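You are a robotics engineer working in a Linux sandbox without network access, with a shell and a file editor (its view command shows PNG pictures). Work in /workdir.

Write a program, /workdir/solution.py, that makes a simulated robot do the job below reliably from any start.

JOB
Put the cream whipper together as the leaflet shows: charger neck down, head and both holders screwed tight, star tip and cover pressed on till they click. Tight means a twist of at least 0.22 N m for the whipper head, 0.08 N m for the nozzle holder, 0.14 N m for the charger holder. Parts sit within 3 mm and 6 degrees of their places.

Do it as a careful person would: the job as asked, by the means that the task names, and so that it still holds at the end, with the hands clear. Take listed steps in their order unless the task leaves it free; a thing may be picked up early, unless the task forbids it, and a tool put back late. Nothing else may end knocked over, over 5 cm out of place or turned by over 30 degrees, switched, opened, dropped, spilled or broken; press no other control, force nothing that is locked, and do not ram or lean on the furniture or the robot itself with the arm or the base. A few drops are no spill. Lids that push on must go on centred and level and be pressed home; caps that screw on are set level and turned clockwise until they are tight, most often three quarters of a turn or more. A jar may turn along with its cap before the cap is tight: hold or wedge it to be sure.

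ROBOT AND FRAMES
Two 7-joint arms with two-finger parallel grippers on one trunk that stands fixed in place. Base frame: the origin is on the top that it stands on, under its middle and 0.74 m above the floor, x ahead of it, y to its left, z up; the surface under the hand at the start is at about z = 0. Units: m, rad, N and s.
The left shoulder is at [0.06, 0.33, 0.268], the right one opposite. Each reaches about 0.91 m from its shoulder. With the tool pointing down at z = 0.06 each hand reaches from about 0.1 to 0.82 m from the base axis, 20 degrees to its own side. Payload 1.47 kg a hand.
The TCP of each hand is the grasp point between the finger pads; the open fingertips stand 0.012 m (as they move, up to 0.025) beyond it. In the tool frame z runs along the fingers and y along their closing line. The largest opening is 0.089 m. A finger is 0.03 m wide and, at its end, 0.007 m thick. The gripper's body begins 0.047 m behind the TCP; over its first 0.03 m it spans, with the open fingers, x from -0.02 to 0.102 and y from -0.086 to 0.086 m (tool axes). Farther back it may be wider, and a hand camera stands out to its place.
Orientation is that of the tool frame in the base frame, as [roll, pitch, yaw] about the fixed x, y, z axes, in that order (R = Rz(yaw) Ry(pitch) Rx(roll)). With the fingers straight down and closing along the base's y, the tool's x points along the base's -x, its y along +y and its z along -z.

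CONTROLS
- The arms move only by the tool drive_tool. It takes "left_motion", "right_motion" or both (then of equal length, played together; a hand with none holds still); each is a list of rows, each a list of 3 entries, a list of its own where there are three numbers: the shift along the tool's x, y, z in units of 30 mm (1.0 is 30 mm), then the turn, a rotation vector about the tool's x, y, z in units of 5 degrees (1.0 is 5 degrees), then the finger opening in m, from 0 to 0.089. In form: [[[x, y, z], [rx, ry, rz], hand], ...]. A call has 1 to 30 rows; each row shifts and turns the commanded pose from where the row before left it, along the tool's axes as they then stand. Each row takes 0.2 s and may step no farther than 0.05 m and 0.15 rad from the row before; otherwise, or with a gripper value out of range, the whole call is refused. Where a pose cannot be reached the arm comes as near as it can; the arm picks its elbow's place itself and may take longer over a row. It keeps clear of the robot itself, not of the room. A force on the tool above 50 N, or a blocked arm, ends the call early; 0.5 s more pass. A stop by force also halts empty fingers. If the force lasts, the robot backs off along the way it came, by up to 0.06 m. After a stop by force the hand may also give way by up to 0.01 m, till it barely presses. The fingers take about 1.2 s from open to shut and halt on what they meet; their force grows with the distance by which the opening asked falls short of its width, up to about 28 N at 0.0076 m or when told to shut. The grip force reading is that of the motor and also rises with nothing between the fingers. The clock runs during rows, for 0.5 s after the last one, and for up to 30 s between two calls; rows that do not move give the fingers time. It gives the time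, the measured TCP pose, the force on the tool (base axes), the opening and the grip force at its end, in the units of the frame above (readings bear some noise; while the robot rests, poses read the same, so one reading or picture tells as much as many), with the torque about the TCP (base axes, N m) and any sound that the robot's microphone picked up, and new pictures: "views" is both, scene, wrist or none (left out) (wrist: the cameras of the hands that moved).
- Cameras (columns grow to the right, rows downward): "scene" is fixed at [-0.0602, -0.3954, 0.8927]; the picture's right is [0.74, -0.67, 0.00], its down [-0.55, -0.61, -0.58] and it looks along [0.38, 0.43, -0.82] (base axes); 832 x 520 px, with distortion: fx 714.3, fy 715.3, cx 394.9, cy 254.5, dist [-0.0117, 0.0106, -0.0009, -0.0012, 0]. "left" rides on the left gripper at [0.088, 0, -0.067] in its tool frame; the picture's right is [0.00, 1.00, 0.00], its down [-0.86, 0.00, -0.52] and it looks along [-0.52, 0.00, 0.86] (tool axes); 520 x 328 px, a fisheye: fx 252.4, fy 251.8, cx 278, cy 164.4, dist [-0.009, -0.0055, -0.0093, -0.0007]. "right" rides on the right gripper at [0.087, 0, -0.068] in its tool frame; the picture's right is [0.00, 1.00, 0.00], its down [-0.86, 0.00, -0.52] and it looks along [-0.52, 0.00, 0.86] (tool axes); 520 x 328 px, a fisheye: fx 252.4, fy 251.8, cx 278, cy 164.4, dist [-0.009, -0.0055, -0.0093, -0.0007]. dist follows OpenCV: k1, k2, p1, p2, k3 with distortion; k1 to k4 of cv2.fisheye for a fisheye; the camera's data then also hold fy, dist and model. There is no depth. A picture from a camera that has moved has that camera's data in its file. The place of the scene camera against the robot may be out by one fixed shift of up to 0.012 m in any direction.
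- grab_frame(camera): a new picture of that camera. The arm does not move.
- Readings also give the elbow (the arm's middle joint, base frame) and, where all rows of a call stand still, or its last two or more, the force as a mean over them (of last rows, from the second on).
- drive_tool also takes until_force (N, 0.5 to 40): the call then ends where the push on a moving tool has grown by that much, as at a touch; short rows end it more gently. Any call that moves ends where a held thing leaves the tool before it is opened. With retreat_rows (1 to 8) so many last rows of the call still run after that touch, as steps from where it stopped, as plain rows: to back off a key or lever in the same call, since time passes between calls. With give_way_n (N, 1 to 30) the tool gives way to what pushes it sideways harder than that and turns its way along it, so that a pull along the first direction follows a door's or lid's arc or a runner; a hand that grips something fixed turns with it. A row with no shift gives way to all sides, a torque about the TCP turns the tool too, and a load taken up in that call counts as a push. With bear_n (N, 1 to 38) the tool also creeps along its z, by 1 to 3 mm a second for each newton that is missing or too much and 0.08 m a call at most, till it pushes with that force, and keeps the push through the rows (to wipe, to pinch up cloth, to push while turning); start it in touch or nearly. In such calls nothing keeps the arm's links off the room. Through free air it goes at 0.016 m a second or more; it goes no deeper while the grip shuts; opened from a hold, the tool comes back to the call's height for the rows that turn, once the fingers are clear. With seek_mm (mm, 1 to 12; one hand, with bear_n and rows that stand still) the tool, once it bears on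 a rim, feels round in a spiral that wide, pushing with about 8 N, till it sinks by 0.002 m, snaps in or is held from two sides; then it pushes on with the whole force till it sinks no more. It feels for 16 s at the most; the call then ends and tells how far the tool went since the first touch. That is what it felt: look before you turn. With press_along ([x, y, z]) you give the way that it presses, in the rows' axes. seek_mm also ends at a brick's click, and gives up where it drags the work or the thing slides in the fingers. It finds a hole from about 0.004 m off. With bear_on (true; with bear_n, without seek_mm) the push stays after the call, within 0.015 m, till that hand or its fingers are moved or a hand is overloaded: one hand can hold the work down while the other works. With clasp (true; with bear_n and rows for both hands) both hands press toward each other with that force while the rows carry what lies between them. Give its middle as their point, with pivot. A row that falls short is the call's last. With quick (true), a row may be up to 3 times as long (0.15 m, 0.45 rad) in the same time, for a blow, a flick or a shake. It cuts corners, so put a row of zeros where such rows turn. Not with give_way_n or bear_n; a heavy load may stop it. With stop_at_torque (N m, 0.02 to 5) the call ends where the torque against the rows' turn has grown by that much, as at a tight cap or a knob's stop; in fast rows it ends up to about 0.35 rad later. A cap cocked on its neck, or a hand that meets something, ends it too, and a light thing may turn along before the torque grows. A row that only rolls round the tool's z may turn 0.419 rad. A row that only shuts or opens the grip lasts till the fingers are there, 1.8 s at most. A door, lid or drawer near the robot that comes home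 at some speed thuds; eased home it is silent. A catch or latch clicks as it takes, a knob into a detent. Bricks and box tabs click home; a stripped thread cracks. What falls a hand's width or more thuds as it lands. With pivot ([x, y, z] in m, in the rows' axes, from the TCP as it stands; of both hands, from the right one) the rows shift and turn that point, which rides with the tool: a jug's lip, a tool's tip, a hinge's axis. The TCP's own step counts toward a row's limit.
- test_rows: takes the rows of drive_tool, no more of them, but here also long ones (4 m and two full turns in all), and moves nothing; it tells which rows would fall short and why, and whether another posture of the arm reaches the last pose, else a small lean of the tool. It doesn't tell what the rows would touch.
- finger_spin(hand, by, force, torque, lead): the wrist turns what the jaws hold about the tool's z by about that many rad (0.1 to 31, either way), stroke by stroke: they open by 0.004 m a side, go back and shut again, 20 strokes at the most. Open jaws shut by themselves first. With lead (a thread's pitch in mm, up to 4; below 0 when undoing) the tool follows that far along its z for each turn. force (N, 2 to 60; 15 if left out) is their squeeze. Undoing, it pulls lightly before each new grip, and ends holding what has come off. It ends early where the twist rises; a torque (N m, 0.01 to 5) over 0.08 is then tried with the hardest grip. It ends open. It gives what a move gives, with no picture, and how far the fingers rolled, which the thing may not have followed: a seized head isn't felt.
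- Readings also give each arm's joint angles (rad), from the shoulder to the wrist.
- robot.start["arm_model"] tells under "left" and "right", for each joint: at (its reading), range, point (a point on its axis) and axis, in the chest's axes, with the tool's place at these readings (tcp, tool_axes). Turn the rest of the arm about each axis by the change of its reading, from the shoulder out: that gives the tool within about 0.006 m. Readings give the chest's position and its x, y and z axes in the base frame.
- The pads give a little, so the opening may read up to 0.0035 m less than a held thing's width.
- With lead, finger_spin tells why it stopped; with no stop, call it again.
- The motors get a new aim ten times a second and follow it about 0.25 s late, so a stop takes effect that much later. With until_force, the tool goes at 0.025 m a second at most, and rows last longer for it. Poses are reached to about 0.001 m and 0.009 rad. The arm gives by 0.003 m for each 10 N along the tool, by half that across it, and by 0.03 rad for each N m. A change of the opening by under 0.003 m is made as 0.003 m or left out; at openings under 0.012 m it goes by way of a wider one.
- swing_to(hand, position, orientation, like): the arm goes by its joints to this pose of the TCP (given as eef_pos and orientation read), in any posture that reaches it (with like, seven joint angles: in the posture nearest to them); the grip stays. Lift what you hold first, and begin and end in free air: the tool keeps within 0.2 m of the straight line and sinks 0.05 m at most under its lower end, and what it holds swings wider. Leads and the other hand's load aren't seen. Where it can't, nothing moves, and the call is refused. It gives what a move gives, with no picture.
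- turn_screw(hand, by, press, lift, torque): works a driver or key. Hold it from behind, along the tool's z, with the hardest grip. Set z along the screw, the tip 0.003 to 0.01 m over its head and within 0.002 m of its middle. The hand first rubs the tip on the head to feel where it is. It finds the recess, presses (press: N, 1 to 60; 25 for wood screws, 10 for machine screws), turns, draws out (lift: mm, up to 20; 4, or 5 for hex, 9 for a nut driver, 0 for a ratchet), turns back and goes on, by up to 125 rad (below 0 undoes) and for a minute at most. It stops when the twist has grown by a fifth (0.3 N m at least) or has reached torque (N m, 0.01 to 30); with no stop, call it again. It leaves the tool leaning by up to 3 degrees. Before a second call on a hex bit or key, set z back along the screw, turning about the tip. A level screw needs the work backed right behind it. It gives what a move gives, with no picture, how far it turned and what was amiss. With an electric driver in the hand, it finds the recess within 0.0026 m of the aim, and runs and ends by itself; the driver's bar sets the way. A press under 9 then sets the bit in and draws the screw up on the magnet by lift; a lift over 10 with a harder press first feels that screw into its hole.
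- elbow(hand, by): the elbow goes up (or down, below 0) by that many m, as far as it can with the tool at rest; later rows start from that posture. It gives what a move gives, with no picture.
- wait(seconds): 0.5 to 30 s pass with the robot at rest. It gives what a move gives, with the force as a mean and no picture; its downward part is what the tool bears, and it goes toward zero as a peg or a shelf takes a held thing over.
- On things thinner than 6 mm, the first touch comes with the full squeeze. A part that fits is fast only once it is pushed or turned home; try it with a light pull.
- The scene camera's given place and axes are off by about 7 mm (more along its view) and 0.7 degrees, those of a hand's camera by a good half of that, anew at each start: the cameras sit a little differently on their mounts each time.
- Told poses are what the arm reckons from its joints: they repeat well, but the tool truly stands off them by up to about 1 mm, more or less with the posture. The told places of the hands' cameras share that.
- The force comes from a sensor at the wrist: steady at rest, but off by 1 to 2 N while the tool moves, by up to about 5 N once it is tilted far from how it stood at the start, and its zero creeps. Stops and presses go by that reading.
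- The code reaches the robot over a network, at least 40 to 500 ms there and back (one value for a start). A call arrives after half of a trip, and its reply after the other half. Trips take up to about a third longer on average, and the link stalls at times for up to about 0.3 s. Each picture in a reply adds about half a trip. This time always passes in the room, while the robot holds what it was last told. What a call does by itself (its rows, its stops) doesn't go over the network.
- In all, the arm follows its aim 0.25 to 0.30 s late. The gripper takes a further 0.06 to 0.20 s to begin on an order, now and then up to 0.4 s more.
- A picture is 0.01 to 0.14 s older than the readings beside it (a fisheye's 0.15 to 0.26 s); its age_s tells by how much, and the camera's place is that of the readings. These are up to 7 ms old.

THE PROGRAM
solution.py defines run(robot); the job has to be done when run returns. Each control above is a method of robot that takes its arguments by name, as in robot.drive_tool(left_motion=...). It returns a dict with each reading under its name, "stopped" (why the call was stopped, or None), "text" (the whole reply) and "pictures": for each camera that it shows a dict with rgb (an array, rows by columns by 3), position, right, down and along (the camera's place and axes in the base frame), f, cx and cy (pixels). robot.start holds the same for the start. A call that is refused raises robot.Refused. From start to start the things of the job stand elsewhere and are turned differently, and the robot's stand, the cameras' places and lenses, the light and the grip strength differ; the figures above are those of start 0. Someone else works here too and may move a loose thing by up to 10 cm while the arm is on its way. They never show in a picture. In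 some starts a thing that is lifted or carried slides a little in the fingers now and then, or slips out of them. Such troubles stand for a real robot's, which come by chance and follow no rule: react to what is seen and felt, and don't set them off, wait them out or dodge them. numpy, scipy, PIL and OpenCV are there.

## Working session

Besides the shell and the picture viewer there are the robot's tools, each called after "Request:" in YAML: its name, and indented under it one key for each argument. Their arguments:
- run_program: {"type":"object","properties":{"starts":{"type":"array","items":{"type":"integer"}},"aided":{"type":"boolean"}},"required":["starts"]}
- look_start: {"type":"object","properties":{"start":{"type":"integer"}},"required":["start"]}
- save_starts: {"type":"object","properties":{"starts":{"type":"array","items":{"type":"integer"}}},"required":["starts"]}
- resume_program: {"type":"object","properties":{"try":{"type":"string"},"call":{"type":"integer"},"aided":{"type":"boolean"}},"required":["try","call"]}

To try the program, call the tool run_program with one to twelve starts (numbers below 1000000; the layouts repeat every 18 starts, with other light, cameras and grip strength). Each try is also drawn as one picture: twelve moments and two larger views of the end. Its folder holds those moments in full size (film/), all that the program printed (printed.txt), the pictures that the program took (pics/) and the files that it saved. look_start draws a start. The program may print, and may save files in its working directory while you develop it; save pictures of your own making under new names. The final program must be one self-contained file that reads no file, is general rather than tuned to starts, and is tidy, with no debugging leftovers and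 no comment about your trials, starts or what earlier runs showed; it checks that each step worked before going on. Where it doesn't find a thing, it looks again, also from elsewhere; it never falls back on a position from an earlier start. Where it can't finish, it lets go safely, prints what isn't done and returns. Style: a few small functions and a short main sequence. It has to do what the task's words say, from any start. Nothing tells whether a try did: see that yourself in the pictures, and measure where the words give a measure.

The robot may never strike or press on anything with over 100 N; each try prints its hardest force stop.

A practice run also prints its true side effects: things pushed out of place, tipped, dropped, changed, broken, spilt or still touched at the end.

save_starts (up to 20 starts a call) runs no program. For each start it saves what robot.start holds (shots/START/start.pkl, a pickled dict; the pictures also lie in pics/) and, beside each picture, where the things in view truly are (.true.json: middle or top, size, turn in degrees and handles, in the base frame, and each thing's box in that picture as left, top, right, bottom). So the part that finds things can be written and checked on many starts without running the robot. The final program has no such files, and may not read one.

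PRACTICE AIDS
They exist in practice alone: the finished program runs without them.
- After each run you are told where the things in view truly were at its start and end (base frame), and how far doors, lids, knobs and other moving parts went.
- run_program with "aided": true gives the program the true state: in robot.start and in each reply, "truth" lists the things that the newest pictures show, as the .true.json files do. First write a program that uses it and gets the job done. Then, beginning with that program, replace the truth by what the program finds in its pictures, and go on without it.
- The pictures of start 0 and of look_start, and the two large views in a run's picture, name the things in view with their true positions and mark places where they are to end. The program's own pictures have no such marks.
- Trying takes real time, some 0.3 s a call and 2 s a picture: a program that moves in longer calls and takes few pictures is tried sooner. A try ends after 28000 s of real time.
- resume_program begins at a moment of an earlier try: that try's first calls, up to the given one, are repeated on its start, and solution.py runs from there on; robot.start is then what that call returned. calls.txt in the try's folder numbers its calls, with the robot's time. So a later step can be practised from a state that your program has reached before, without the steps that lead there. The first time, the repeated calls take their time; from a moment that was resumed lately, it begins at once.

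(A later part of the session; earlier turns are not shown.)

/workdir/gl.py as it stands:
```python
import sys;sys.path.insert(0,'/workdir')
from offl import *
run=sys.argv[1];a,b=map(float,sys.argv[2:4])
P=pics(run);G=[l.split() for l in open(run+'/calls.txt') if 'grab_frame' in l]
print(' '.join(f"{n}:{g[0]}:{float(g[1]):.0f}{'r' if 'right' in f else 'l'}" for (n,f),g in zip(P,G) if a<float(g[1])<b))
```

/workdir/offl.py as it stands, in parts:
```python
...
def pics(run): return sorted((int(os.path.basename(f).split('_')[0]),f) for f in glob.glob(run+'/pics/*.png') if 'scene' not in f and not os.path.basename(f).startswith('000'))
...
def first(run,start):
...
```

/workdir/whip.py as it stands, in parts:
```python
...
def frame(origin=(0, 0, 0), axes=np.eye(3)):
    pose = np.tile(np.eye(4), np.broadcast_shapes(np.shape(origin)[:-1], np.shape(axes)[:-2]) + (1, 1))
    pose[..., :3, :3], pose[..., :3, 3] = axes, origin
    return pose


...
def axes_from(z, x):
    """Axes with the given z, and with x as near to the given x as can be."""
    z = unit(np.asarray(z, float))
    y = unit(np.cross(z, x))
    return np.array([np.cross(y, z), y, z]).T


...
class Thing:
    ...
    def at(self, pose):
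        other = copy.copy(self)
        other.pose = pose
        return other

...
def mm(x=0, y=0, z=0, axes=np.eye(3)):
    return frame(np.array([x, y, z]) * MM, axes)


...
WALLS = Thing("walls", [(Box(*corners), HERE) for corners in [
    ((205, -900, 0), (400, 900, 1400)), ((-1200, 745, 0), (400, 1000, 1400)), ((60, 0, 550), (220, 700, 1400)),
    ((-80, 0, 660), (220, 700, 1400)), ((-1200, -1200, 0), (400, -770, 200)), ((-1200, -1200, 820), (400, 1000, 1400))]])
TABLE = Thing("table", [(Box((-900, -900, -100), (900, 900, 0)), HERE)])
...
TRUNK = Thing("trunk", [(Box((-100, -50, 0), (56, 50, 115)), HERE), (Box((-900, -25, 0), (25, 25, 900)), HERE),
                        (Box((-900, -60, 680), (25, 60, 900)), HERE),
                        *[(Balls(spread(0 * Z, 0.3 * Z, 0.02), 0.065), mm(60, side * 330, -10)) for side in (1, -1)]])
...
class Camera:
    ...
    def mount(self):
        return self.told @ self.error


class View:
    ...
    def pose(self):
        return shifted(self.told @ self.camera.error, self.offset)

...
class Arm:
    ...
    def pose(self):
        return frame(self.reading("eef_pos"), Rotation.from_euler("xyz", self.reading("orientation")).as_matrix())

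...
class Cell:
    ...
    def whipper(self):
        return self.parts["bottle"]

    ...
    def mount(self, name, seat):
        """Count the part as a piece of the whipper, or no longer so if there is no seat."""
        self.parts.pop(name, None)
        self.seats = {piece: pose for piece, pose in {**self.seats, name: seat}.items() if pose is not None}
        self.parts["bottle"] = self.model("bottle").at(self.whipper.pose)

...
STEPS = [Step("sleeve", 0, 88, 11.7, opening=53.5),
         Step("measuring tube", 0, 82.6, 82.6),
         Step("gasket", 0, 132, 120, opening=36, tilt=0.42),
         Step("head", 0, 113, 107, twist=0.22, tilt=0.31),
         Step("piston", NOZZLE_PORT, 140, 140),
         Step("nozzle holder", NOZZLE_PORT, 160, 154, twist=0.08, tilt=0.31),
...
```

```bash
cd /workdir; cat src/c_vision.py src/cc_search.py
```

```text
# ---------------------------------------------------------------- pictures

def told_pose(picture):
    axes = np.array([picture[key] for key in ("right", "down", "along")]).T
    return frame(picture["position"], Rotation.from_matrix(axes).as_matrix())


class Camera:
    """A hand camera: its place on the tool as told, and by how much that turns out to be off."""

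    def __init__(self, picture, tool):
        self.told, self.error, self.tint = inv(tool) @ told_pose(picture), HERE, np.zeros(3)

    @property
    def mount(self):
        return self.told @ self.error


class View:
    """One picture of a hand camera."""

    def __init__(self, picture, camera, hand, other_hand, offset=0):
        self.lens, self.camera, self.hand, self.other_hand = picture, camera, hand, other_hand
        self.told, self.offset = told_pose(picture), np.zeros(3) + offset
        rgb = cv2.GaussianBlur(picture["rgb"].astype(np.float32), (0, 0), 0.7)
        tone = rgb @ np.float32([[0.5, 1.4, 0.6], [0.5, -1.4, 0.6], [0.3, 0, -1.2]])
        level = cv2.GaussianBlur(rgb.mean(2), (0, 0), 5)[..., None] + 20
        self.slopes = [cv2.Sobel(tone, -1, 1 - k, k, scale=1 / 8) / level for k in (0, 1)]
        self.hues = np.log(rgb + 6) @ np.float32([[1, 0, 1 / 3], [-1, -1, 1 / 3], [0, 1, 1 / 3]])

    @property
    def pose(self):
        return shifted(self.told @ self.camera.error, self.offset)

    @property
    def eye(self):
        return self.pose[:3, 3]

    def pixel(self, points):
        """Where the points show; far outside the picture if they are out of the lens's circle."""
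        pose, lens = self.pose, self.lens
        local = (points - pose[:3, 3]) @ pose[:3, :3]
        aside = np.hypot(local[..., 0], local[..., 1])
        angle = np.arctan2(aside, local[..., 2])
        scale = angle * np.polyval([*lens["dist"][::-1], 1], angle ** 2) / np.maximum(aside, 1e-9)
        pixels = local[..., :2] * scale[..., None] * [lens["f"], lens["fy"]] + [lens["cx"], lens["cy"]]
        return np.where(angle[..., None] < 1.03, pixels, -99)

    def clear(self):
        """The pixels that the camera's own hand does not cover."""
        mask = np.zeros(self.hues.shape[:2], np.uint8)
        for box, at in self.hand.solids[:8]:
            pixels = self.pixel(place(self.hand.pose @ at, box.surface))
            pixels = pixels[pixels[:, 0] > -99]
            if len(pixels) > 2:
                cv2.fillConvexPoly(mask, cv2.convexHull(pixels.round().astype(np.int32)), 1)
        mask[0] = mask[-16:] = mask[:, [0, -1]] = 1
        return cv2.distanceTransform(1 - mask, cv2.DIST_L2, 3)

    @staticmethod
    def sample(image, pixels):
        flat = pixels.reshape(-1, 2).astype(np.float32)
        rows = np.resize(flat, (len(flat) // 1024 + 1, 1024, 2))
        values = cv2.remap(image, rows, None, cv2.INTER_LINEAR).reshape(-1, *image.shape[2:])
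        return values[:len(flat)].reshape(pixels.shape[:-1] + image.shape[2:])

    def shows(self, points, margin=3):
        return self.sample(self.clear, self.pixel(points)) > margin

    def likeness(self, colour):
        """For each pixel, from 0 to 1, how well it goes with the colour."""
        mean, leeway = np.float32(colour)
        return np.exp(-0.5 * (((self.hues - np.float32(self.camera.tint) - mean) / leeway) ** 2).sum(2))

    def uncovered(self, things):
        """1 for the pixels that show none of the things, and 0 for the others."""
        mask = np.ones(self.hues.shape[:2], np.float32)
        for solid, at in [(solid, thing.pose @ at) for thing in things for solid, at in thing.solids]:
            pixels = self.pixel(place(at, solid.surface))
            pixels = pixels[pixels[:, 0] > -99]
            if len(pixels) > 2:
                cv2.fillConvexPoly(mask, cv2.convexHull(pixels.round().astype(np.int32)), 0)
        return mask

    def hidden(self, points, things):
        """Which of the points lie behind one of the things, or behind the other hand."""
        towards, hidden = unit(self.eye - points), np.zeros(len(points), bool)
        for thing in (*things, self.other_hand):
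            along = ((thing.centre - points) * towards).sum(1)
            near = (norm(points + along[:, None] * towards - thing.centre, axis=1) < thing.size) & ~hidden
            if near.any():
                steps = np.linspace(0, 1, 40) ** 1.6
                first = np.maximum(along[near] - thing.size, 0.7 * MM)
                last = np.clip(along[near] + thing.size, 0.7 * MM, norm(self.eye - points[near], axis=1) - 0.02)
                path = (first[:, None] + (last - first)[:, None] * steps)[..., None] * towards[near, None]
                hidden[near] = thing.gap(points[near, None] + path, 0).min(1) < -0.15 * MM
        return hidden


class Edges:
    """The edges that a view shows across a thing's expected contour, up to `reach` pixels from it."""

    def __init__(self, view, thing, others, reach, margin=3):
        self.view, self.thing = view, thing
        points, tangents = thing.contour(view.eye)
        keep = view.shows(points, margin)
        keep[keep] = ~view.hidden(points[keep], [thing, *others])
        self.points, tangents = points[keep], tangents[keep]
        self.pixels = view.pixel(self.points)
        rate = (view.pixel(self.points[:, None] + 1e-5 * np.eye(3)) - self.pixels[:, None]) / 1e-5
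        along = unit(np.einsum("nk,nkp->np", tangents, rate))
        self.across = along @ [[0, 1], [-1, 0]]
        self.rate = np.einsum("nkp,np->nk", rate, self.across)
        steps = np.arange(-reach - 1, reach + 1.1, 0.5)
        spots = (self.pixels[:, None, None] + steps[:, None, None] * self.across[:, None, None]
                 + np.array([[-1.2], [0], [1.2]]) * along[:, None, None])
        slope = np.stack([view.sample(image, spots).mean(2) for image in view.slopes], -1)
        strength = norm(np.einsum("nscp,np->nsc", slope, self.across), axis=-1)
        aslant = norm(np.einsum("nscp,np->nsc", slope, along), axis=-1)
        before, here, after = strength[:, :-2], strength[:, 1:-1], strength[:, 2:]
        peak = (here > before) & (here >= after)
        self.offsets = steps[1:-1] + peak * 0.25 * (after - before) / np.maximum(2 * here - before - after, 1e-9)
        clean = np.maximum(here - 1.5 * aslant[:, 1:-1], 0) ** 2
        self.weights = peak * clean / (clean + 0.035 ** 2)

    def nearest(self, expected, width):
        """For each point, where its edge lies and how far that can be trusted."""
        share = self.weights * np.exp(-0.5 * ((self.offsets - expected[:, None]) / width) ** 2)
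        total = share.sum(1)
        return (share * self.offsets).sum(1) / np.maximum(total, 1e-9), total / (total + 0.3)

    def match(self):
        return (self.weights * np.exp(-0.5 * (self.offsets / 0.8) ** 2)).max(1, initial=0)


FREE = np.array([0.01, 0.01, 0.01, 0.3, 0.3, 0.3])
LEVEL = np.array([0.01, 0.01, 0, 0, 0, 0.3])
NUDGE = np.array([0.003, 0.003, 0, 0, 0, 0.045])


def fit(views, loose, others=(), reaches=(6, 3, 2), mounts=0, drift=0, axes=np.eye(3)):
    """Move the things in `loose` (thing: how far it may shift and turn in `axes`) till their contours lie on the pictures' edges.

    With `mounts` the cameras may also move on their tools, and with `drift` each picture's place may shift by that much.
    Returns how well each thing matches, from 0 to 1.
    """
    things, cameras = list(loose), list(dict.fromkeys(view.camera for view in views))
    slack = np.concatenate([*loose.values(), np.tile(mounts * np.array([4 * MM] * 3 + [0.01] * 3), len(cameras)),
                            np.outer(np.zeros(len(views)) + drift, [1, 1, 1, 0, 0, 0]).ravel()])
    moved = np.zeros(len(slack))
    for reach in reaches:
        found = [Edges(view, thing, [other for other in (*things, *others) if other is not thing], reach, reach + 1)
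                 for thing in things for view in views]
        blocks = []
        for edges in found:
            block = np.zeros((len(edges.points), len(slack) // 6, 6))
            pose, rate = edges.view.pose, edges.rate
            block[:, things.index(edges.thing)] = np.c_[rate @ axes, np.cross(edges.points - edges.thing.centre, rate) @ axes]
            block[:, len(things) + cameras.index(edges.view.camera)] = -np.c_[
                rate @ pose[:3, :3], np.cross(edges.points - pose[:3, 3], rate) @ pose[:3, :3]]
            block[:, len(things) + len(cameras) + views.index(edges.view), :3] = -rate
            blocks.append(block.reshape(-1, len(slack))[:, slack > 0] * slack[slack > 0])
        rates, step = np.vstack(blocks), np.zeros((slack > 0).sum())
        for width in np.geomspace(reach * 0.6, max(0.6, reach * 0.2), 8):
            seen, trust = map(np.concatenate, zip(*[e.nearest(b @ step, width) for e, b in zip(found, blocks)]))
            weighed = rates.T * trust / (3 * width ** 2)
            step = np.linalg.solve(weighed @ rates + np.eye(len(step)), weighed @ seen - moved[slack > 0])
        change = np.zeros(len(slack))
        change[slack > 0] = step
        moved += change
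        twists = iter((change * slack).reshape(-1, 6))
        for thing, twist in zip(things, twists):
            thing.pose = twisted(thing.pose, np.r_[axes @ twist[:3], axes @ twist[3:]], thing.centre)
        for camera, twist in zip(cameras, twists):
            camera.error = camera.error @ frame(twist[:3], turn(twist[3:]))
        for view, twist in zip(views, twists):
            view.offset = view.offset + twist[:3]
    return [match(views, thing, [other for other in (*things, *others) if other is not thing]) for thing in things]


def matches(views, thing, others):
    return np.concatenate([Edges(view, thing, others, 2).match() for view in views])


def match(views, thing, others=()):
    values = matches(views, thing, others)
    return values.sum() / (len(values) + 10)


# ---------------------------------------------------------------- finding things

SPINS = frame(axes=turn(rad(np.arange(0, 360, 15))[:, None] * Z))
CELL = 4 * MM
FLOOR = grid(np.arange(0.02, 0.62, CELL), np.arange(-0.52, 0.58, CELL), [0])[:, :, 0]
LAYERS = np.arange(2.5, 60, 5) * MM

# Mean and leeway of redness, blueness and lightness, against the wood of the boards.
RED, BLUE = ((0.9, 0.03, -1), (0.3, 0.12, 1)), ((-0.4, 0.6, -0.6), (0.18, 0.2, 1))
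BRASS, PINK = ((0.1, -0.65, -0.6), (0.1, 0.22, 1)), ((0.38, 0.22, -0.4), (0.13, 0.14, 1))
BLACK, WHITE = ((-0.06, 0.17, -1.1), (0.07, 0.1, 0.3)), ((-0.07, 0.17, 0), (0.05, 0.07, 0.4))
STEEL = ((-0.07, 0.17, -0.4), (0.05, 0.07, 1))
COLOURS = {"sleeve": RED, "gasket": BLUE, "charger": PINK, "star tip": RED, "charger holder": BLACK, "bottle": STEEL,
           "piston": BRASS, "head": BRASS, "measuring tube": WHITE, "cover": WHITE, "nozzle holder": STEEL, "whipper": RED}
# Polished walls mirror the wood, so the bottle is sought by its mouth and the head by its ports.
MARKS = {"bottle": Thing("mouth", [rod((0, 0, 108), (0, 0, 118), 21)]), "head": Thing("ports", HEAD.solids[1:3]),
         "whipper": Thing("sleeve", [rod((0, 0, 12), (0, 0, 57), 29.5)]),
         "cover": Thing("bulk", [rod((0, 0, 0), (0, 0, 29), 10.2)]), "nozzle holder": Thing("bulk", [rod((0, 0, 0), (0, 0, 32), 11.2)])}


def find_pale(paleness, inner, outer):
    """Where on the floor's map a pale rectangle stands out best against a larger one around it; both are (x, y) corners in mm."""
    cells, best = grid(*[np.arange(-60, 61) * CELL] * 2, [0])[:, :, 0], (-np.inf, HERE)
    for axes in turn(rad(np.arange(-21, 22, 1.5))[:, None] * Z):
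        inside, around = [Box((*low, -1), (*high, 1)).gap(cells @ axes) < 0 for low, high in (inner, outer)]
        around &= ~inside
        inside &= ndimage.binary_dilation(around, iterations=4)
        score = cv2.filter2D(paleness, -1, inside / inside.sum() - around / around.sum())
        best = max(best, (score.max(), frame(FLOOR.reshape(-1, 3)[score.argmax()], axes)), key=lambda pair: pair[0])
    return best[1]


def find_furniture(views):
    """The two boards and the leaflet. Their edges also set the cameras right, and the boards' wood gives their tint."""
    floor = FLOOR + 7 * MM * Z
    maps = np.array([np.where(view.shows(floor), view.sample(view.hues, view.pixel(floor)) @ [-1, 1, 0], np.nan) for view in views])
    cameras = {view.camera: [other.camera is view.camera for other in views] for view in views}
    for own in cameras.values():
        maps[own] -= np.nanpercentile(maps[own], 25)
    paleness = np.ma.median(np.ma.masked_invalid(maps), 0).filled(0)
    leaflet = LEAFLET.at(find_pale(np.minimum(paleness, 0.5) * (paleness > 0.36), ((0, -210), (16, 210)), ((-16, -226), (16, 226))))
    paleness, poses = np.minimum(paleness, 0.28) * (place(inv(leaflet.pose), FLOOR)[..., 0] < 0), []
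    for _ in range(2):
        poses.append(find_pale(paleness, ((-135, -100), (135, 100)), ((-151, -116), (151, 116))))
        paleness = paleness * (RIGHT_BOARD.at(poses[-1]).gap(FLOOR) > 0.01)
    right, left = sorted(poses, key=lambda pose: pose[1, 3])
    loose = {LEFT_BOARD.at(left): LEVEL, RIGHT_BOARD.at(right): LEVEL, leaflet: FREE}
    if min(fit(views, loose, reaches=(14, 8, 4, 3, 2), mounts=1)) < 0.3:
        raise Trouble("the boards and the leaflet were not made out")
    wood = np.vstack([place(board.pose, grid(np.arange(-120, 121, 8), np.arange(-88, 89, 8), [9]).reshape(-1, 3) * MM)
                      for board in list(loose)[:2]])
    for camera, own in cameras.items():
        camera.tint = np.median(np.vstack([view.sample(view.hues, view.pixel(wood[view.shows(wood)]))
                                           for view in itertools.compress(views, own)]), 0)
    return list(loose)


class Scene:
    """What a search can count on: the boards, the leaflet, and the other things whose places are known."""

    def __init__(self, furniture, others):
        self.boards, self.leaflet, self.others = furniture[:2], furniture[2], list(others)
        ahead, aside, _ = place(inv(self.leaflet.pose), FLOOR).transpose(2, 0, 1)
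        self.bare = np.float32(((ahead < 0) | (np.abs(aside) > 0.215) & (ahead < 0.19)) & (TRUNK.gap(FLOOR) > 0.01))

    def ground(self, points):
        """The height of the table, board or peg under the points."""
        over = [np.any([board.gap(points * [1, 1, 0] + up * Z, MM) < 0 for board in self.boards], 0) for up in (5 * MM, 15 * MM)]
        return 9 * MM * over[0] + 10 * MM * over[1]


def settled(part, scene):
    """The part as it would stand or lie at rest, with its middle where it is."""
    if part.pose[2, 3] > 0.08:
        return part
    level = np.sign(part.axis[2]) * Z if abs(part.axis[2]) > 0.7 else unit(part.axis * [1, 1, 0])
    part = part.at(twisted(part.pose, np.r_[0, 0, 0, np.cross(part.axis, level)], part.centre))
    slopes = grid(*[np.tan(rad(np.arange(-24, 24.1, 1.5)))] * 2, [0]).reshape(-1, 3)
    for _ in range(2):
        points, middle = place(part.pose, part.surface[::len(part.surface) // 500 + 1]), place(part.pose, part.middle[None] * Z)[0]
        lifts = (scene.ground(points) - points[:, 2] - slopes @ (points - middle).T).max(1)
        best = (lifts + 0.5 * MM * norm(slopes, axis=1)).argmin()
        part = part.at(twisted(part.pose, np.r_[lifts[best] * Z, np.cross(slopes[best], Z)], middle))
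    return part


def lies(part):
    """The ways a part can rest on the table with its middle over the origin: standing, on its head, or lying."""
    yaws = rad(np.arange(0, 360, 15))
    ways = [(0, yaw) for yaw in yaws[:1 if len(part.solids) == 1 else None]]
    if part.name not in ("bottle", "whipper"):
        ways += [(np.pi / 2, yaw) for yaw in yaws] + [(np.pi, 0)] * (part.name not in ("sleeve", "gasket"))
    things = [part.at(frame(axes=turn(yaw * Z) @ turn(tilt * Y))) for tilt, yaw in ways]
    return [thing.at(shifted(thing.pose, -np.r_[thing.centre[:2], place(thing.pose, thing.surface)[:, 2].min()])) for thing in things]


def votes(views, colour, heights, scene):
    """For each height over the floor's map, the share of the pictures that show the colour there, with bare wood behind."""
    cells = FLOOR[:, :, None] + heights[..., None] * Z
    total, count = np.zeros((2, *heights.shape), np.float32)
    for view in views:
        near = view.shows(cells.mean(2), 0) & (norm(FLOOR - view.eye, axis=2) < 0.55)
        pixels, rays = view.pixel(cells[near]), cells[near] - view.eye
        behind = view.eye - rays * view.eye[2] / np.minimum(rays[..., 2:], -MM)
        counts = (view.sample((view.clear > 2) * view.uncovered([scene.leaflet, *scene.others]), pixels)
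                  * view.sample(scene.bare, (behind - FLOOR[0, 0])[..., 1::-1] / CELL))
        total[near] += counts * view.sample(view.likeness(colour), pixels)
        count[near] += counts
    return total / (count + 2)


def guesses(views, part, scene):
    """For each of the places that show most of the part's colour, the likeliest poses there."""
    mark, layers = MARKS.get(part.name, part), LAYERS + 0.08 * (part.name == "bottle")
    share = votes(views, COLOURS[part.name], np.minimum(scene.ground(FLOOR), 9 * MM)[..., None] + layers, scene) ** 1.5
    cells, scores, ways = grid(*[np.arange(-16, 17) * CELL] * 2, layers), [], lies(part)
    for way in ways:
        gaps = mark.at(way.pose).gap(cells)
        inside, around = gaps < 1.5 * MM, (5 * MM < gaps) & (gaps < 12 * MM)
        kernel = np.float32(inside / inside.sum() - around / around.sum())
        scores.append(sum(cv2.filter2D(share[..., k], -1, kernel[..., k]) for k in range(len(layers)) if kernel[..., k].any()))
    scores = np.array(scores) * scene.bare
    least, rising = 0.3 * scores.max(), np.array([way.axis[2] for way in ways])
    lying, standing = np.abs(rising) < 0.5, rising > 0.5
    while scores.max() > least:
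        near = norm(FLOOR - FLOOR.reshape(-1, 3)[scores.max(0).argmax()], axis=2) < 0.6 * mark.size
        best, spots = scores[:, near].max(1), FLOOR[near][scores[:, near].argmax(1)]
        ranks = np.argsort(-best)
        yield [part.at(shifted(ways[k].pose, spots[k])) for k in dict.fromkeys([*ranks[:2], *ranks[lying[ranks]][:4], *ranks[standing[ranks]][:1]])]
        scores[:, ndimage.binary_dilation(near, iterations=4)] = 0


def nearest_views(views, thing, count=6):
    views = [view for view in views if view.shows(thing.centre, 8)]
    return sorted(views, key=lambda view: norm(view.eye - thing.centre))[:count]


def hollowness(views, part, end):
    """How much the part's lower (0) or upper (1) end looks like an opening.

    An opening is dark and uneven. A closed end is even, and takes on the warm colour of the wood that lights it.
    """
    solid, marks = part.solids[0][0], []
    disc = place(part.pose, np.vstack([solid.ring(share * solid.radius, end * solid.height, MM) for share in (0.2, 0.45, 0.65)]))
    for view in views:
        if unit(view.eye - disc.mean(0)) @ part.axis * (2 * end - 1) > 0.15 and view.shows(disc).all():
            hues = view.sample(view.hues, view.pixel(disc)) - view.sample(view.hues, view.pixel(part.centre))
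            marks.append(hues.mean(0) @ [-2, 2, -0.5] + 2 * hues[:, 2].std())
    return np.mean(marks or 0.25)


def refined(views, part, scene):
    """How well the part matches the pictures once it is fitted to their edges, at rest if that goes with them, and the part so."""
    part = settled(part, scene)
    views, things = nearest_views(views, part), scene.boards + scene.others
    if not views:
        return 0, part
    free = fit(views, {part: FREE * [1, 1, 0.3, 0.4, 0.4, 1]}, things, reaches=(5, 3))[0] - 0.06, part
    part = settled(part, scene)
    resting = fit(views, {part: FREE * [0.3, 0.3, 0.05, 0.1, 0.1, 0.5]}, things, reaches=(2,))[0], part
    score, part = best_of([free, resting])
    if part.name in ("cover", "charger holder"):
        score += 0.2 * np.clip(hollowness(views, part, 0) - hollowness(views, part, 1), -0.3, 0.3)
    return score + 0.05 * (part.name == "piston") * part.axis[2], part


def best_of(results):
    return max(results, key=lambda result: result[0], default=(0, None))


def turned_round(part):
    """Poses that are easily taken for the part's: end for end, or with the head's ports elsewhere."""
    if part.name == "whipper":
        return [part.at(part.pose @ spin) for spin in SPINS[1:]]
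    middle, half = part.middle[2] * Z, turn(np.pi * (Y if len(part.solids) == 1 else Z))
    shifts = {"bottle": [], "sleeve": [], "gasket": [], "nozzle holder": [-8], "charger": [0, -8]}.get(part.name, [0])
    return [part.at(part.pose @ frame(middle + along * MM * Z, half) @ frame(-middle)) for along in shifts]


def leaning(views, ring, scene):
    """The best match of a ring that rests on its edge and leans on something, and the ring in that pose."""
    def fitted(part):
        return fit(views, {part: FREE}, scene.boards + scene.others, reaches=(8, 5, 3, 2))[0] - 0.1, part

    views, flat = nearest_views(views, ring), settled(ring.at(frame(ring.centre * [1, 1, 0])), scene).pose
    return best_of([fitted(ring.at(twisted(flat, np.r_[0 * Z, tilt * np.cross(Z, side)], flat[:3, 3] + 0.021 * side)))
                    for side in heading(rad(np.arange(0, 360, 45))) for tilt in (0.55, 1.05) if views])


def best_fit(views, poses, scene):
    """The best match, and the part in that pose, starting from the poses, from beside them and from the best one turned round."""
    best = best_of([refined(views, part, scene) for part in poses])
    for part in (poses[0], best[1]):
        if best[0] < 0.55:
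            best = best_of([best, *[refined(views, part.at(shifted(part.pose, 6 * MM * side)), scene) for side in (X, Y, -X, -Y)]])
    if best[1].name == "gasket" and best[0] < 0.48:
        return best_of([best, leaning(views, best[1], scene)])
    return best_of([best, *[refined(views, part, scene) for part in turned_round(best[1])]])


def search(views, part, scene):
    """The best match of the part anywhere in the pictures, and the part in that pose."""
    best = 0, None
    for poses in itertools.islice(guesses(views, part, scene), 4):
        if best[0] < 0.48:
            best = best_of([best, best_fit(views, poses, scene)])
    return best
```

```bash
cd /workdir; cat src/f_handling.py; ls runs | tail -15; cat t52.py
```

```text
# ---------------------------------------------------------------- taking parts and putting them down

COVER_WIDTHS = np.array([20, 29.2])  # in mm, across and from end to end
SWEEP = 0.06


def bands(name):
    """Where the jaws can close on a part: (opening, offset of their middle from its axis, from height, to height)."""
    if name == "sleeve":
        return np.array([(7.3, 26.2, 0, 45), (7.3, -26.2, 0, 45)]) * MM
    return [(a[0] + b[0], 0, a[1], b[1]) for a, b in PARTS[name].solids[0][0].sides if abs(a[0] - b[0]) < MM and b[1] - a[1] > 4 * MM]


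@functools.cache
def holds(name):
    """Ways to hold a part: (cost, lean from its axis, width in mm, tool pose in its frame).

    The soft sleeve is pinched by its wall. The gasket creeps toward the fingertips, so it is taken deep.
    The camera should be on the upper side, from where it also sees the place that the part goes to.
    """
    found = []
    for width, offset, low, high in bands(name):
        lean, aside, height = grid(rad(np.arange(-150, 151, 15)), np.arange(-9, 10, 3) * MM,
                                   np.arange(low - 9 * MM, high + 12 * MM, 2 * MM)).reshape(-1, 3).T
        tips = frame(np.c_[aside, 0 * aside + offset, height], turn(lean[:, None] * Y) @ DOWN)
        line = place(inv(tips), spread(low * Z, high * Z, MM))
        touch = (np.abs(line[..., 0]) < 13.5 * MM) & (-38 * MM < line[..., 2]) & (line[..., 2] < -0.4 * MM)
        length = touch.sum(1)
        off_middle = np.abs((line[..., 0] * touch).sum(1)) / np.maximum(length, 1)
        cost = (0.25 * np.abs(lean) + 0.8 * (1 - np.minimum(length / 17, 1)) + 8 * off_middle
                + 15 * np.abs(aside + 0.006 * np.sin(lean)) + (60 if name == "gasket" else -2) * height
                + 0.2 * np.maximum(-np.sin(lean), 0))
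        tools = tips @ frame(-fingertip(width) * Z)
        found += [(cost[k], abs(lean[k]), width / MM, tools[k]) for k in np.flatnonzero(length >= min(7, touch.shape[1] - 1))]
    return found


def holds_to_fit(name):
    """The holds by which a part goes onto the whipper.

    The gasket stays round when the fingers' corners pinch its wall. Below the star tip they would meet the nozzle holder too soon.
    """
    if name == "gasket":
        return [(0, rad(30), 7, mm(2, side * 18.4, 2, turn(-rad(30) * Y) @ DOWN) @ frame([-0.015, 0, -fingertip(0.006)]) @ roll)
                for side in (1, -1) for roll in SPINS[::12]]
    if name == "star tip":
        corners = grid([-0.015, 0.015], [0], fingertip(0.019) - np.array([0, 0.008])).reshape(-1, 3)
        return [hold for hold in holds(name) if hold[2] > 19 and place(hold[3], corners)[:, 2].min() > -1.5 * MM]
    return [hold for hold in holds(name) if name != "head" or hold[1] == 0]


def end_holds(name):
    """Ways to hold a lying part from end to end, square to it or a little askew."""
    solid, found = PARTS[name].solids[0][0], []
    for tilt, skew in grid(rad([0, 8, -8]), rad([0, 12, -12, 24, -24])).reshape(-1, 2):
        axes = np.array([-Y, Z, -X]).T @ turn([tilt, 0, skew])
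        low, high = np.percentile(solid.surface @ axes[:, 1], [0, 100]) + [-MM, MM]
        for aside, deep in grid(np.arange(-12, 13, 4) * MM, np.arange(2 * MM, solid.radius, 2 * MM)).reshape(-1, 2):
            middle = solid.height / 2 * Z @ axes
            tool = frame(axes @ [middle[0] + aside, (low + high) / 2, middle[2] + deep - fingertip(high - low)], axes)
            found.append((0.8 + 30 * (abs(aside) - deep) + 2 * abs(skew) + abs(tilt), np.pi / 2, (high - low) / MM - 2, tool))
    return found


def room_for(tools, width, spare, things, within=0.012):
    """How much room the hand has at these poses, shut and opened by `spare` mm, and on its way up from them."""
    room = np.full(len(tools), within)
    for opening, lift in [(0, 0), (spare, 0), (spare, 0.015), (spare, 0.04), (spare, 0.075)]:
        free = room > 0
        if free.any():
            points = place(shifted(tools[free], lift * Z), gripper(round(width + opening)).surface[::2])
            room[free] = np.minimum(room[free], clearance(points, things, within))
    return room


def squared(part):
    """The pose of a turned part, turned about its axis so that its y is level."""
    return frame(part.pose[:3, 3], axes_from(part.axis, Z + 0.01 * X)) if len(part.solids) == 1 else part.pose


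def grasps(cell, part, holds, goals):
    """Grasps with room both where the part is and at some of its goals: (cost, tool pose, width, opening, goals' tools)."""
    ground = [TABLE, *cell.furniture[:2]]
    near = [thing for thing in (*cell.room, *cell.things) if thing is not part and thing not in ground]
    tilt = np.arccos(np.clip(part.axis[2], -1, 1))
    ranked = [(cost + 0.5 * (lean - tilt) ** 2, *rest) for cost, lean, *rest in holds]
    for cost, width, hold in sorted(ranked, key=lambda hold: hold[0]):
        tools = squared(part) @ SPINS @ hold
        tools = tools[(tools[:, 2, 2] < -0.4) & (np.abs(tools[:, 2, 1]) < 0.33)]
        tools = tools[clearance(place(tools, gripper(round(width)).surface[:230]), ground) > 0.8 * MM]
        tools = tools[clearance(place(tools, gripper(round(width + 3)).surface), [part]) > 0.9 * MM]
        if len(tools):
            at_goal = room_for(goals @ hold, width, 7, ground + near, 3 * MM)
            ends = (goals @ hold)[at_goal > max(1.4 * MM, 0.7 * at_goal.max())]
            for spare, haste in [(16, 0), (8, 0.15)] * bool(len(ends)):
                low, room = room_for(tools, width, spare, ground, 3 * MM), room_for(tools, width, spare, near)
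                costs = cost + haste + 40 * (0.012 - room) + 100 * (6 * MM - low - at_goal.max()) + 2 * np.abs(tools[:, 2, 1])
                yield cost, [(costs[k], tools[k], width, width + spare, ends)
                             for k in np.flatnonzero((low > 1.3 * MM) & (room > 2 * MM))]


def plan_grasp(cell, part, holds, goals):
    """The best (arm, tool pose, width, opening) to take the part and bring it to one of the goals, or None."""
    options = []
    for least, more in itertools.chain(grasps(cell, part, holds, goals), [(np.inf, [])]):
        options = sorted(options + more, key=lambda option: option[0])
        while options and (options[0][0] < least + 0.1 or len(options) > 150):
            batch, options = options[:16], options[16:]
            costs, tools = map(np.array, list(zip(*batch))[:2])
            strains = np.array([arm.descent(tools, CRUISE, batch[0][3]) for arm in cell.arms])
            totals = costs + 0.15 * np.where(strains < 4, strains, np.inf)
            for side, k in zip(*np.unravel_index(np.argsort(totals, None)[:6], totals.shape)):
                if np.isfinite(totals[side, k]) and cell.arms[side].descent(batch[k][4], 0.03, batch[k][3]).min() < 2.5:
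                    return cell.arms[side], *batch[k][1:4]
    return None


def descend(arm, tool, what):
    stopped = arm.line(tool, until_force=5) and arm.line(tool, until_force=5)
    if norm((arm.pose - tool)[:3, 3]) > 3 * MM:
        arm.barred += [] if stopped else [arm.posture]
        raise Trouble(f"the hand did not get to the {what}")


def come_above(arm, tool, opening):
    arm.other.park()
    arm.rise()
    arm.grip(opening * MM)
    arm.go(np.array([arm.raised(tool), shifted(tool, CRUISE * Z)]), np.arange(2), 3 * MM, np.array([tool, tool]))


def reach_for(arm, part, tool, opening):
    """Bring the open hand to the tool pose, with a last look at the part on the way."""
    hold = inv(part.pose) @ tool
    come_above(arm, tool, opening)
    over = place(part.pose, part.surface)[:, 2].max() + 0.012 - place(tool, gripper(round(opening)).surface)[:, 2].min()
    arm.line(shifted(tool, over * Z))
    sight(arm.cell, [arm.look()], part)
    arm.line(shifted(part.pose @ hold, over * Z))
    descend(arm, part.pose @ hold, part.name)
    return hold


def lift_off(arm, unloaded):
    """Lift the load a little. If it is jammed askew and takes the whipper along, set that down again and turn the load upright."""
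    for _ in range(3):
        arm.line(shifted(arm.pose, 0.012 * Z), step=0.004)
        if unloaded - arm.reading("ft_force")[2] < 3.5:
            return
        arm.line(shifted(arm.pose, -0.012 * Z), step=0.004)
        part = arm.carried[0]
        arm.line(twisted(arm.pose, np.r_[0 * Z, np.cross(part.axis, Z)], part.pose[:3, 3]), step=MM, until_force=10)
    release(arm)
    raise Trouble(f"the {part.name} is stuck")


def swap_twins(cell):
    """Take the nozzle holder for the cover, which looks much the same, and the other way round."""
    twins = {"nozzle holder": "cover", "cover": "nozzle holder"}
    cell.parts.update({twins[name]: PARTS[twins[name]].at(cell.parts.pop(name).pose) for name in twins if name in cell.parts})


def pick(part, arm, tool, width, opening):
    hold, unloaded = reach_for(arm, part, tool, opening), arm.reading("ft_force")[2]
    if part.name == "gasket":
        arm.line(shifted(arm.pose, -3 * MM * Z), step=MM, until_force=2)
    arm.grip(0)
    felt = arm.reading("opening") / MM
    if part.name == "nozzle holder" and np.abs(felt - COVER_WIDTHS).min() < 1.2:
        arm.grip(opening * MM)
        swap_twins(arm.cell)
        raise Trouble("what looked like the nozzle holder has the size of the cover")
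    if not arm.holding or not -7 < felt - width < 4:
        arm.grip(opening * MM)
        raise Trouble(f"the fingers did not close well on the {part.name}")
    arm.load, arm.grasped, arm.chances = arm.cell.parts.pop(part.name).at(inv(hold)), inv(hold), 2
    lift_off(arm, unloaded)
    arm.rise()
    if not arm.holding:
        arm.load, arm.cell.parts[part.name] = None, part
        raise Trouble(f"the {part.name} slipped out of the fingers")
    return arm


def release(arm):
    part, arm.load = arm.carried[0], None
    arm.grip(arm.reading("opening") + 8 * MM)
    arm.cell.parts[part.name] = part
    arm.rise()


def free_spots(cell, part):
    """Level places with room all round, the handiest first."""
    scene, spots = cell.scene(part.name), grid(np.arange(0.2, 0.47, 0.015), np.arange(-0.42, 0.43, 0.015), [0]).reshape(-1, 1, 3)
    disc = np.vstack([Lathe.ring(radius, 0, 0.01) for radius in np.arange(0.002, 0.07, 0.009)])
    floors = scene.ground(spots + disc * (part.size + 0.012) / 0.065)
    spots = (spots + floors[:, :1, None] * Z)[np.ptp(floors, axis=1) == 0]
    others = [*cell.room[1:], scene.leaflet, *scene.others]
    room = np.min([thing.gap(spots[:, 0] + 0.02 * Z, 0.1) for thing in others], 0)
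    free = clearance(spots + disc * 0.8 + 3 * MM * Z, scene.boards, MM) > 0
    costs = norm(spots[:, 0] - part.centre * [1, 1, 0], axis=1) + 3 * (0.1 - room) + 0.1 * ~free
    return spots[np.argsort(costs), 0][room[np.argsort(costs)] > part.size + 0.015]


def put_down(arm):
    """Set the load down on a free spot, as far as the hold allows standing if it is squat and lying if it is slim."""
    cell, part, width = arm.cell, arm.carried[0], arm.reading("opening") / MM
    ways = np.array([way.pose @ spin for way in lies(part) for spin in SPINS])
    ways = ways[((ways @ inv(arm.load.pose))[:, 2, 2] < -0.4) & (np.abs((ways @ inv(arm.load.pose))[:, 2, 1]) < 0.33)]
    unsafe = 4 * np.abs(ways[:, 2, 2] - (part.name in SQUAT))
    for spot in free_spots(cell, part)[:40:8]:
        tools = shifted(ways, spot) @ inv(arm.load.pose)
        low, high = [room_for(shifted(tools, lift * MM * Z), width, 8, [*cell.room, *cell.things], 3 * MM) > MM for lift in (2, 10)]
        with contextlib.suppress(Trouble):
            costs = np.where(high, unsafe + tools[:, 2, 2] + 3 * ~low, np.inf)
            tool = tools[arm.go(shifted(tools, CRUISE * Z), costs, 5 * MM, tools)]
            arm.line(shifted(tool, 0.025 * Z))
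            arm.line(shifted(tool, -3 * MM * Z), step=2 * MM, until_force=3)
            return release(arm)
    raise Trouble(f"there is no place to put the {part.name} down")


def sweeps(cell, part):
    """Ways to push a part along with the shut fingertips, those that leave it most room first: (tool pose at the start, shift)."""
    others, outline = [thing for thing in (*cell.room, *cell.things) if thing is not part], place(part.pose, part.surface)
    tall = [thing for thing in others if thing not in (TABLE, *cell.furniture[:2])]
    leans = rad([0 * Z, *np.outer([30, -30, 60, -60], Y), *np.outer([35, -35, 50, -50], X)])
    tools = (SPINS[:, None] @ frame(axes=turn(leans) @ DOWN)).reshape(-1, 4, 4)
    tips = np.array([points[points[:, 2].argsort()[:40]] for points in place(tools, gripper(0).surface)])
    onto = np.c_[part.centre[:2] - tips[..., :2].mean(1), outline[:, 2].min() + 3 * MM - tips[:, 0, 2]]
    for way in sorted(SPINS[:, :3, 0], key=lambda way: -clearance((part.centre + SWEEP * way)[None], tall, 0.1)):
        if clearance(outline + spread(2 * MM * Z, SWEEP * way + 2 * MM * Z, 5 * MM)[:, None], others).min() > 0:
            back = (outline @ way).min() - ((tips + onto[:, None]) @ way).max(1) - 8 * MM
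            starts = shifted(tools, onto + np.outer(back, way))[np.argsort(tools[:, 2, 2] - np.abs(tools[:, :3, 1] @ way))]
            starts = np.vstack([shifted(starts, aside * np.cross(Z, way)) for aside in (0, 5 * MM, -5 * MM)])
            for along, things in [(0, [part]), *zip(np.linspace(0, SWEEP, 5), itertools.repeat(others))]:
                starts = starts[room_for(shifted(starts, along * way), 0, 0, things, 3 * MM) > 2.5 * MM]
            if len(starts):
                yield starts[:16], SWEEP * way


def sweep_clear(cell, part):
    """Push a lying part that the open hand cannot get at into the open."""
    for starts, way in sweeps(cell, part) if part.centre[2] < 0.04 else []:
        ends = shifted(starts, way)
        strains = np.array([np.maximum(arm.descent(starts, CRUISE, 0), arm.descent(ends, 0.03, 0)) for arm in cell.arms])
        if strains.min() < 3:
            side, k = np.unravel_index((strains + 0.05 * np.arange(len(starts))).argmin(), strains.shape)
            arm = cell.arms[side]
            come_above(arm, starts[k], 0)
            descend(arm, starts[k], part.name)
            arm.line(ends[k], step=0.004, until_force=4)
            part.pose = shifted(part.pose, 0.8 * (arm.pose - starts[k])[:3, 3] * [1, 1, 0])
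            return arm.rise()
    raise Trouble(f"the {part.name} cannot be grasped where it lies")


def shift_aside(cell, part):
    """Move a part that lies badly to a free spot, if possible by a hold that lets it be turned to a safer way of resting."""
    spots, rising = frame(free_spots(cell, part)[:1] + 3 * MM * Z), round(part.axis[2])
    for wanted in dict.fromkeys([rising + (rising < (part.name in SQUAT)), rising]):
        way = min(lies(part), key=lambda way: abs(way.axis[2] - wanted))
        goals = np.vstack([spots @ SPINS @ way.pose @ roll for roll in SPINS[::12]])
        if plan := plan_grasp(cell, part, holds(part.name) + end_holds(part.name), goals):
            return put_down(pick(part, *plan))
    sweep_clear(cell, part)


def touch_lightly(arm, width):
    """Close the fingers a little farther each time, till they just touch."""
    for short in np.arange(0.6, 4, 0.5):
        arm.grip((width + 4.2) * MM)
        arm.grip((width - short) * MM)
        if arm.reading("gripper_force") > 0.7:
            return


def unpeg(cell, gasket):
    """Lift the gasket off its peg from outside, so lightly that it stays round, and carry it low to a free spot."""
    plan = plan_grasp(cell, gasket, holds("gasket"), shifted(gasket.pose, 0.05 * Z) @ SPINS)
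    if not plan:
        return sweep_clear(cell, gasket)
    arm, tool, width, opening = plan
    lifted, others = shifted(tool, 0.024 * Z), [thing for thing in (*cell.room, *cell.things) if thing is not gasket]
    points = place(lifted, gripper(round(opening)).surface[::2])
    for spot in free_spots(cell, gasket):
        way = (spot - gasket.centre) * [1, 1, 0]
        end = shifted(lifted, way + (spot[2] + MM - points[:, 2].min()) * Z)
        if (norm(way) > 0.06 and clearance(points + spread(0 * Z, way, 0.01)[:, None], others).min() > 5 * MM
                and room_for(shifted(end, 3 * MM * Z)[None], width, 16, others[1:])[0] > 0.5 * MM and arm.descent(end[None], 0.03, opening)[0] < 3):
            reach_for(arm, gasket, tool, opening)
            touch_lightly(arm, width)
            arm.line(shifted(arm.pose, 0.024 * Z), step=0.004)
            arm.line(shifted(lifted, way), step=0.008)
            arm.line(end, step=0.004, until_force=5)
            arm.grip(opening * MM)
            gasket.pose = frame(spot)
            return arm.rise()
    raise Trouble("there is no place to put the gasket down")


def fetch(cell, name, goals):
    """Take a part so that it can go to one of the goals, shifting it first if it lies badly. Returns the arm that has it."""
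    for _ in cell.attempts(6):
        locate(cell, name)
        part = cell.parts[name]
        if plan := plan_grasp(cell, part, holds_to_fit(name), goals):
            return pick(part, *plan)
        (unpeg if name == "gasket" else shift_aside)(cell, part)
    raise Trouble(f"the {name} cannot be taken the right way")
090_start3010
091_start3002
091_start3010
092_start3013
092_start3014
092_start3015
092_start3016
092_start3017
092_start3018
092_start3019
092_start3020
092_start3021
092_start3022
092_start3023
092_start3024
import sys;sys.path.insert(0,'/workdir')
from offl import *
import time
from multiprocessing import Pool
def build(run,st):
    c=pickle.load(open(f'runs/{run}_start{st}/first.pkl','rb'))
    front=c.furniture[2].pose;c.room=[TABLE,TRUNK,WALLS.at(frame(front[:3,3]*[1,1,0],axes_from(Z,front[:3,0])))]
    c.face(frame(axes=turn(rad(162)*Z)))
    for s in STEPS[:8]: c.mount(s.name,mm(s.x,0,s.seat))
    return c
def one(a):
    st,ang,yaw,r=a;c=build('085',st);part=PARTS['star tip']
    p=c.whipper.pose[:3,3]*[1,1,0]+r*heading(rad(np.array(ang,float)))
    part=settled(part.at(frame(p,turn(rad(yaw)*Z)@turn(np.pi/2*Y))@frame(-part.middle)),c.scene('star tip'));c.parts['star tip']=part
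    if clearance(place(part.pose,part.surface),[c.whipper])<0: return f'{a} overlap'
    t=time.time();goals=c.whipper.pose@mm(NOZZLE_PORT,0,190.4)@SPINS
    s=f'{a}'
    for it in range(3):
        if pl:=plan_grasp(c,part,holds_to_fit('star tip'),goals): return s+f' fit-grasp {time.time()-t:.0f}s'
        W.put_down=lambda x:'shift';W.pick=lambda *a:None
        got={}
        W.come_above=lambda arm,tool,o:got.update(arm=arm.side,tool=tool);W.descend=lambda *a:None
        def line(arm,goal,**k): got['end']=goal;raise StopIteration
        W.Arm.line=line
        try:
            if shift_aside(c,part)=='shift': return s+f' shift {time.time()-t:.0f}s'
        except Trouble: return s+f' NONE {time.time()-t:.0f}s'
        except StopIteration: pass
        way=(got['end']-got['tool'])[:3,3];part.pose=shifted(part.pose,0.8*way)
        s+=f" sweep {got['arm'][0]} lean{np.degrees(np.arccos(-got['tool'][2,2])):.0f} y.{abs(got['tool'][:3,1]@unit(way)):.1f} r{norm((part.centre-c.whipper.pose[:3,3])[:2])*1e3:.0f}"
    return s+' more'
if __name__=='__main__':
    A=[(3010,-90,-36,0.049),(3010,-90,54,0.049),(3010,0,90,0.041),(3010,180,90,0.043),(3010,180,30,0.05),(3010,30,30,0.05),(3002,200,100,0.042),(3002,20,100,0.045),(3009,60,140,0.043),(3009,0,90,0.045)]
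    with Pool(2) as p:
        for r in p.imap(one,A): print(r,flush=True)
```

```bash
cd /workdir; nproc; cat runs/092_start3019/printed.txt | head -20; cat > t55.py <<'E'
import sys;sys.path.insert(0,'/workdir')
from offl import *
import time
run='runs/092_start3019';c=first(run,3019)
front=c.furniture[2].pose;c.room=[TABLE,TRUNK,WALLS.at(frame(front[:3,3]*[1,1,0],axes_from(Z,front[:3,0])))]
print([ (n,os.path.basename(f)[4:9]) for n,f in pics(run) if 300<n<420])
for s in STEPS[:3]: c.mount(s.name,mm(s.x,0,s.seat))
print(c.whipper.pose[:3,3]*1e3)
E
python t55.py; python gl.py runs/092_start3019 0 2000 | tail -c 2500
```

```text
2
Trouble with the head: the head does not sit right.
Trouble with the head: the bottle is not to be found.
Trouble with the head: the bottle is not to be found.
Trouble with the head: the bottle is not to be found.
Trouble with the head: the bottle is not to be found.
Trouble with the head: the bottle is not to be found.
Trouble with the head: the bottle is not to be found.
Trouble with the head: the bottle is not to be found.
Stopped, since the head could not be fitted. Still to be fitted: head, piston, nozzle holder, charger, charger holder, star tip, cover.
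sleeve 0.63 [378.6 149.7  32.9] [0. 0. 1.]
gasket 0.55 [348.1 239.   20.1] [-0. -0.  1.]
charger 0.66 [ 389.5 -227.9   41.5] [-0. -0.  1.]
star tip 0.46 [ 156.8 -253.2    8. ] [-0.1 -1.  -0.1]
charger holder 0.76 [ 232.3 -252.9   24.8] [-0.6 -0.8  0. ]
bottle 0.48 [268.8 -50.7  60.8] [0. 0. 1.]
piston 0.53 [ 351.2 -296.7   27.8] [-0. -0.  1.]
head 0.44 [437.5 280.1  35.5] [0.2 0.1 1. ]
measuring tube 0.52 [171.6 258.1  35.1] [-0.  0.  1.]
cover 0.57 [ 263.3 -175.8   19.5] [0.1 1.  0. ]
nozzle holder 0.29 [ 396.  -293.3   20.4] [0.9 0.5 0. ]
[(303, 'right'), (306, 'right'), (311, 'right'), (318, 'left.'), (323, 'left.'), (326, 'left.'), (331, 'left.'), (343, 'left.'), (345, 'right'), (348, 'left.'), (350, 'right'), (355, 'left.'), (357, 'right'), (366, 'right'), (369, 'right'), (373, 'right'), (381, 'left.'), (384, 'left.'), (387, 'left.'), (390, 'left.'), (393, 'left.'), (397, 'left.'), (400, 'left.'), (407, 'right'), (410, 'right'), (413, 'right'), (416, 'right'), (419, 'right')]
[268.8 -50.7   0. ]
99:807r 548:502:809r 552:505:813r 555:508:818r 559:512:822r 562:515:825r 567:519:859r 570:522:862r 574:526:868r 580:532:893l 583:535:896l 586:538:899l 590:541:902l 594:545:907l 597:548:910l 600:551:914l 603:554:917l 609:560:927r 612:563:930r 615:566:934r 618:569:937r 621:572:940r 624:575:944r 628:579:948r 632:582:951r 636:586:986r 639:589:989r 643:593:995r 649:598:1020l 652:601:1023l 655:604:1026l 658:607:1029l 661:610:1033l 664:613:1036l 670:619:1046r 673:622:1050r 676:625:1053r 680:629:1058r 683:632:1061r 686:635:1064r 689:638:1067r 694:642:1101r 697:645:1104r 701:649:1109r 707:655:1134l 710:658:1137l 713:661:1142l 716:664:1144l 719:667:1148l 723:671:1153l 728:675:1157l 731:678:1160l 738:685:1172r 741:688:1175r 744:691:1179r 747:694:1181r 751:698:1186r 754:701:1189r 757:704:1192r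 760:707:1195r 765:711:1230r 768:714:1233r 772:718:1238r 778:724:1263l 781:727:1265l 784:730:1269l 787:733:1272l 790:736:1277l 793:739:1280l 796:742:1284l 799:745:1286l 807:752:1297r 810:755:1300r 813:758:1304r 817:762:1309r 820:765:1312r 824:769:1316r 827:772:1318r 831:776:1353r 834:779:1356r 839:783:1362r 845:789:1385l 848:792:1388l 851:795:1391l 854:798:1395l 857:801:1398l 860:804:1401l 863:807:1403l 870:814:1415r 873:817:1418r 876:820:1422r 879:823:1424r 882:826:1428r 885:829:1431r 889:832:1434r 892:835:1437r 896:839:1472r 899:842:1475r 903:846:1480r 909:852:1503l 912:855:1506l 916:858:1510l 919:861:1514l 922:864:1517l 925:867:1521l 929:871:1526l 932:874:1529l 939:881:1541r 942:884:1544r 945:887:1547r 948:890:1550r 952:894:1556r 955:897:1559r 958:900:1562r 961:903:1565r 966:907:1599r 969:910:1602r 973:914:1607r 979:920:1631l 982:923:1634l 985:926:1637l 988:929:1640l 991:932:1644l 994:935:1648l 998:939:1652l 1001:942:1655l 1007:948:1666r 1010:951:1669r 1013:954:1673r 1016:957:1676r 1019:960:1679r 1023:963:1683r 1026:966:1686r 1029:969:1688r 1033:973:1723r 1036:976:1726r 1040:980:1732r 1046:986:1756l 1049:989:1760l 1052:992:1764l 1055:995:1766l 1058:998:1770l 1062:1001:1773l 1065:1004:1776l 1068:1007:1779l 1075:1014:1791r 1078:1017:1794r 1081:1020:1798r 1084:1023:1801r 1087:1026:1804r 1090:1029:1808r 1093:1032:1811r 1096:1035:1814r 1100:1039:1849r 1103:1042:1852r 1107:1046:1857r 1114:1052:1880l 1117:1055:1882l 1120:1058:1886l 1123:1061:1888l 1126:1064:1892l 1129:1067:1896l 1132:1070:1898l 1135:1073:1901l 1141:1079:1912r 1144:1082:1916r 1147:1085:1918r 1150:1088:1922r 1153:1091:1925r 1157:1095:1929r 1160:1098:1931r 1164:1102:1964r 1167:1105:1968r 1172:1109:1974r 1178:1115:1998l
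```

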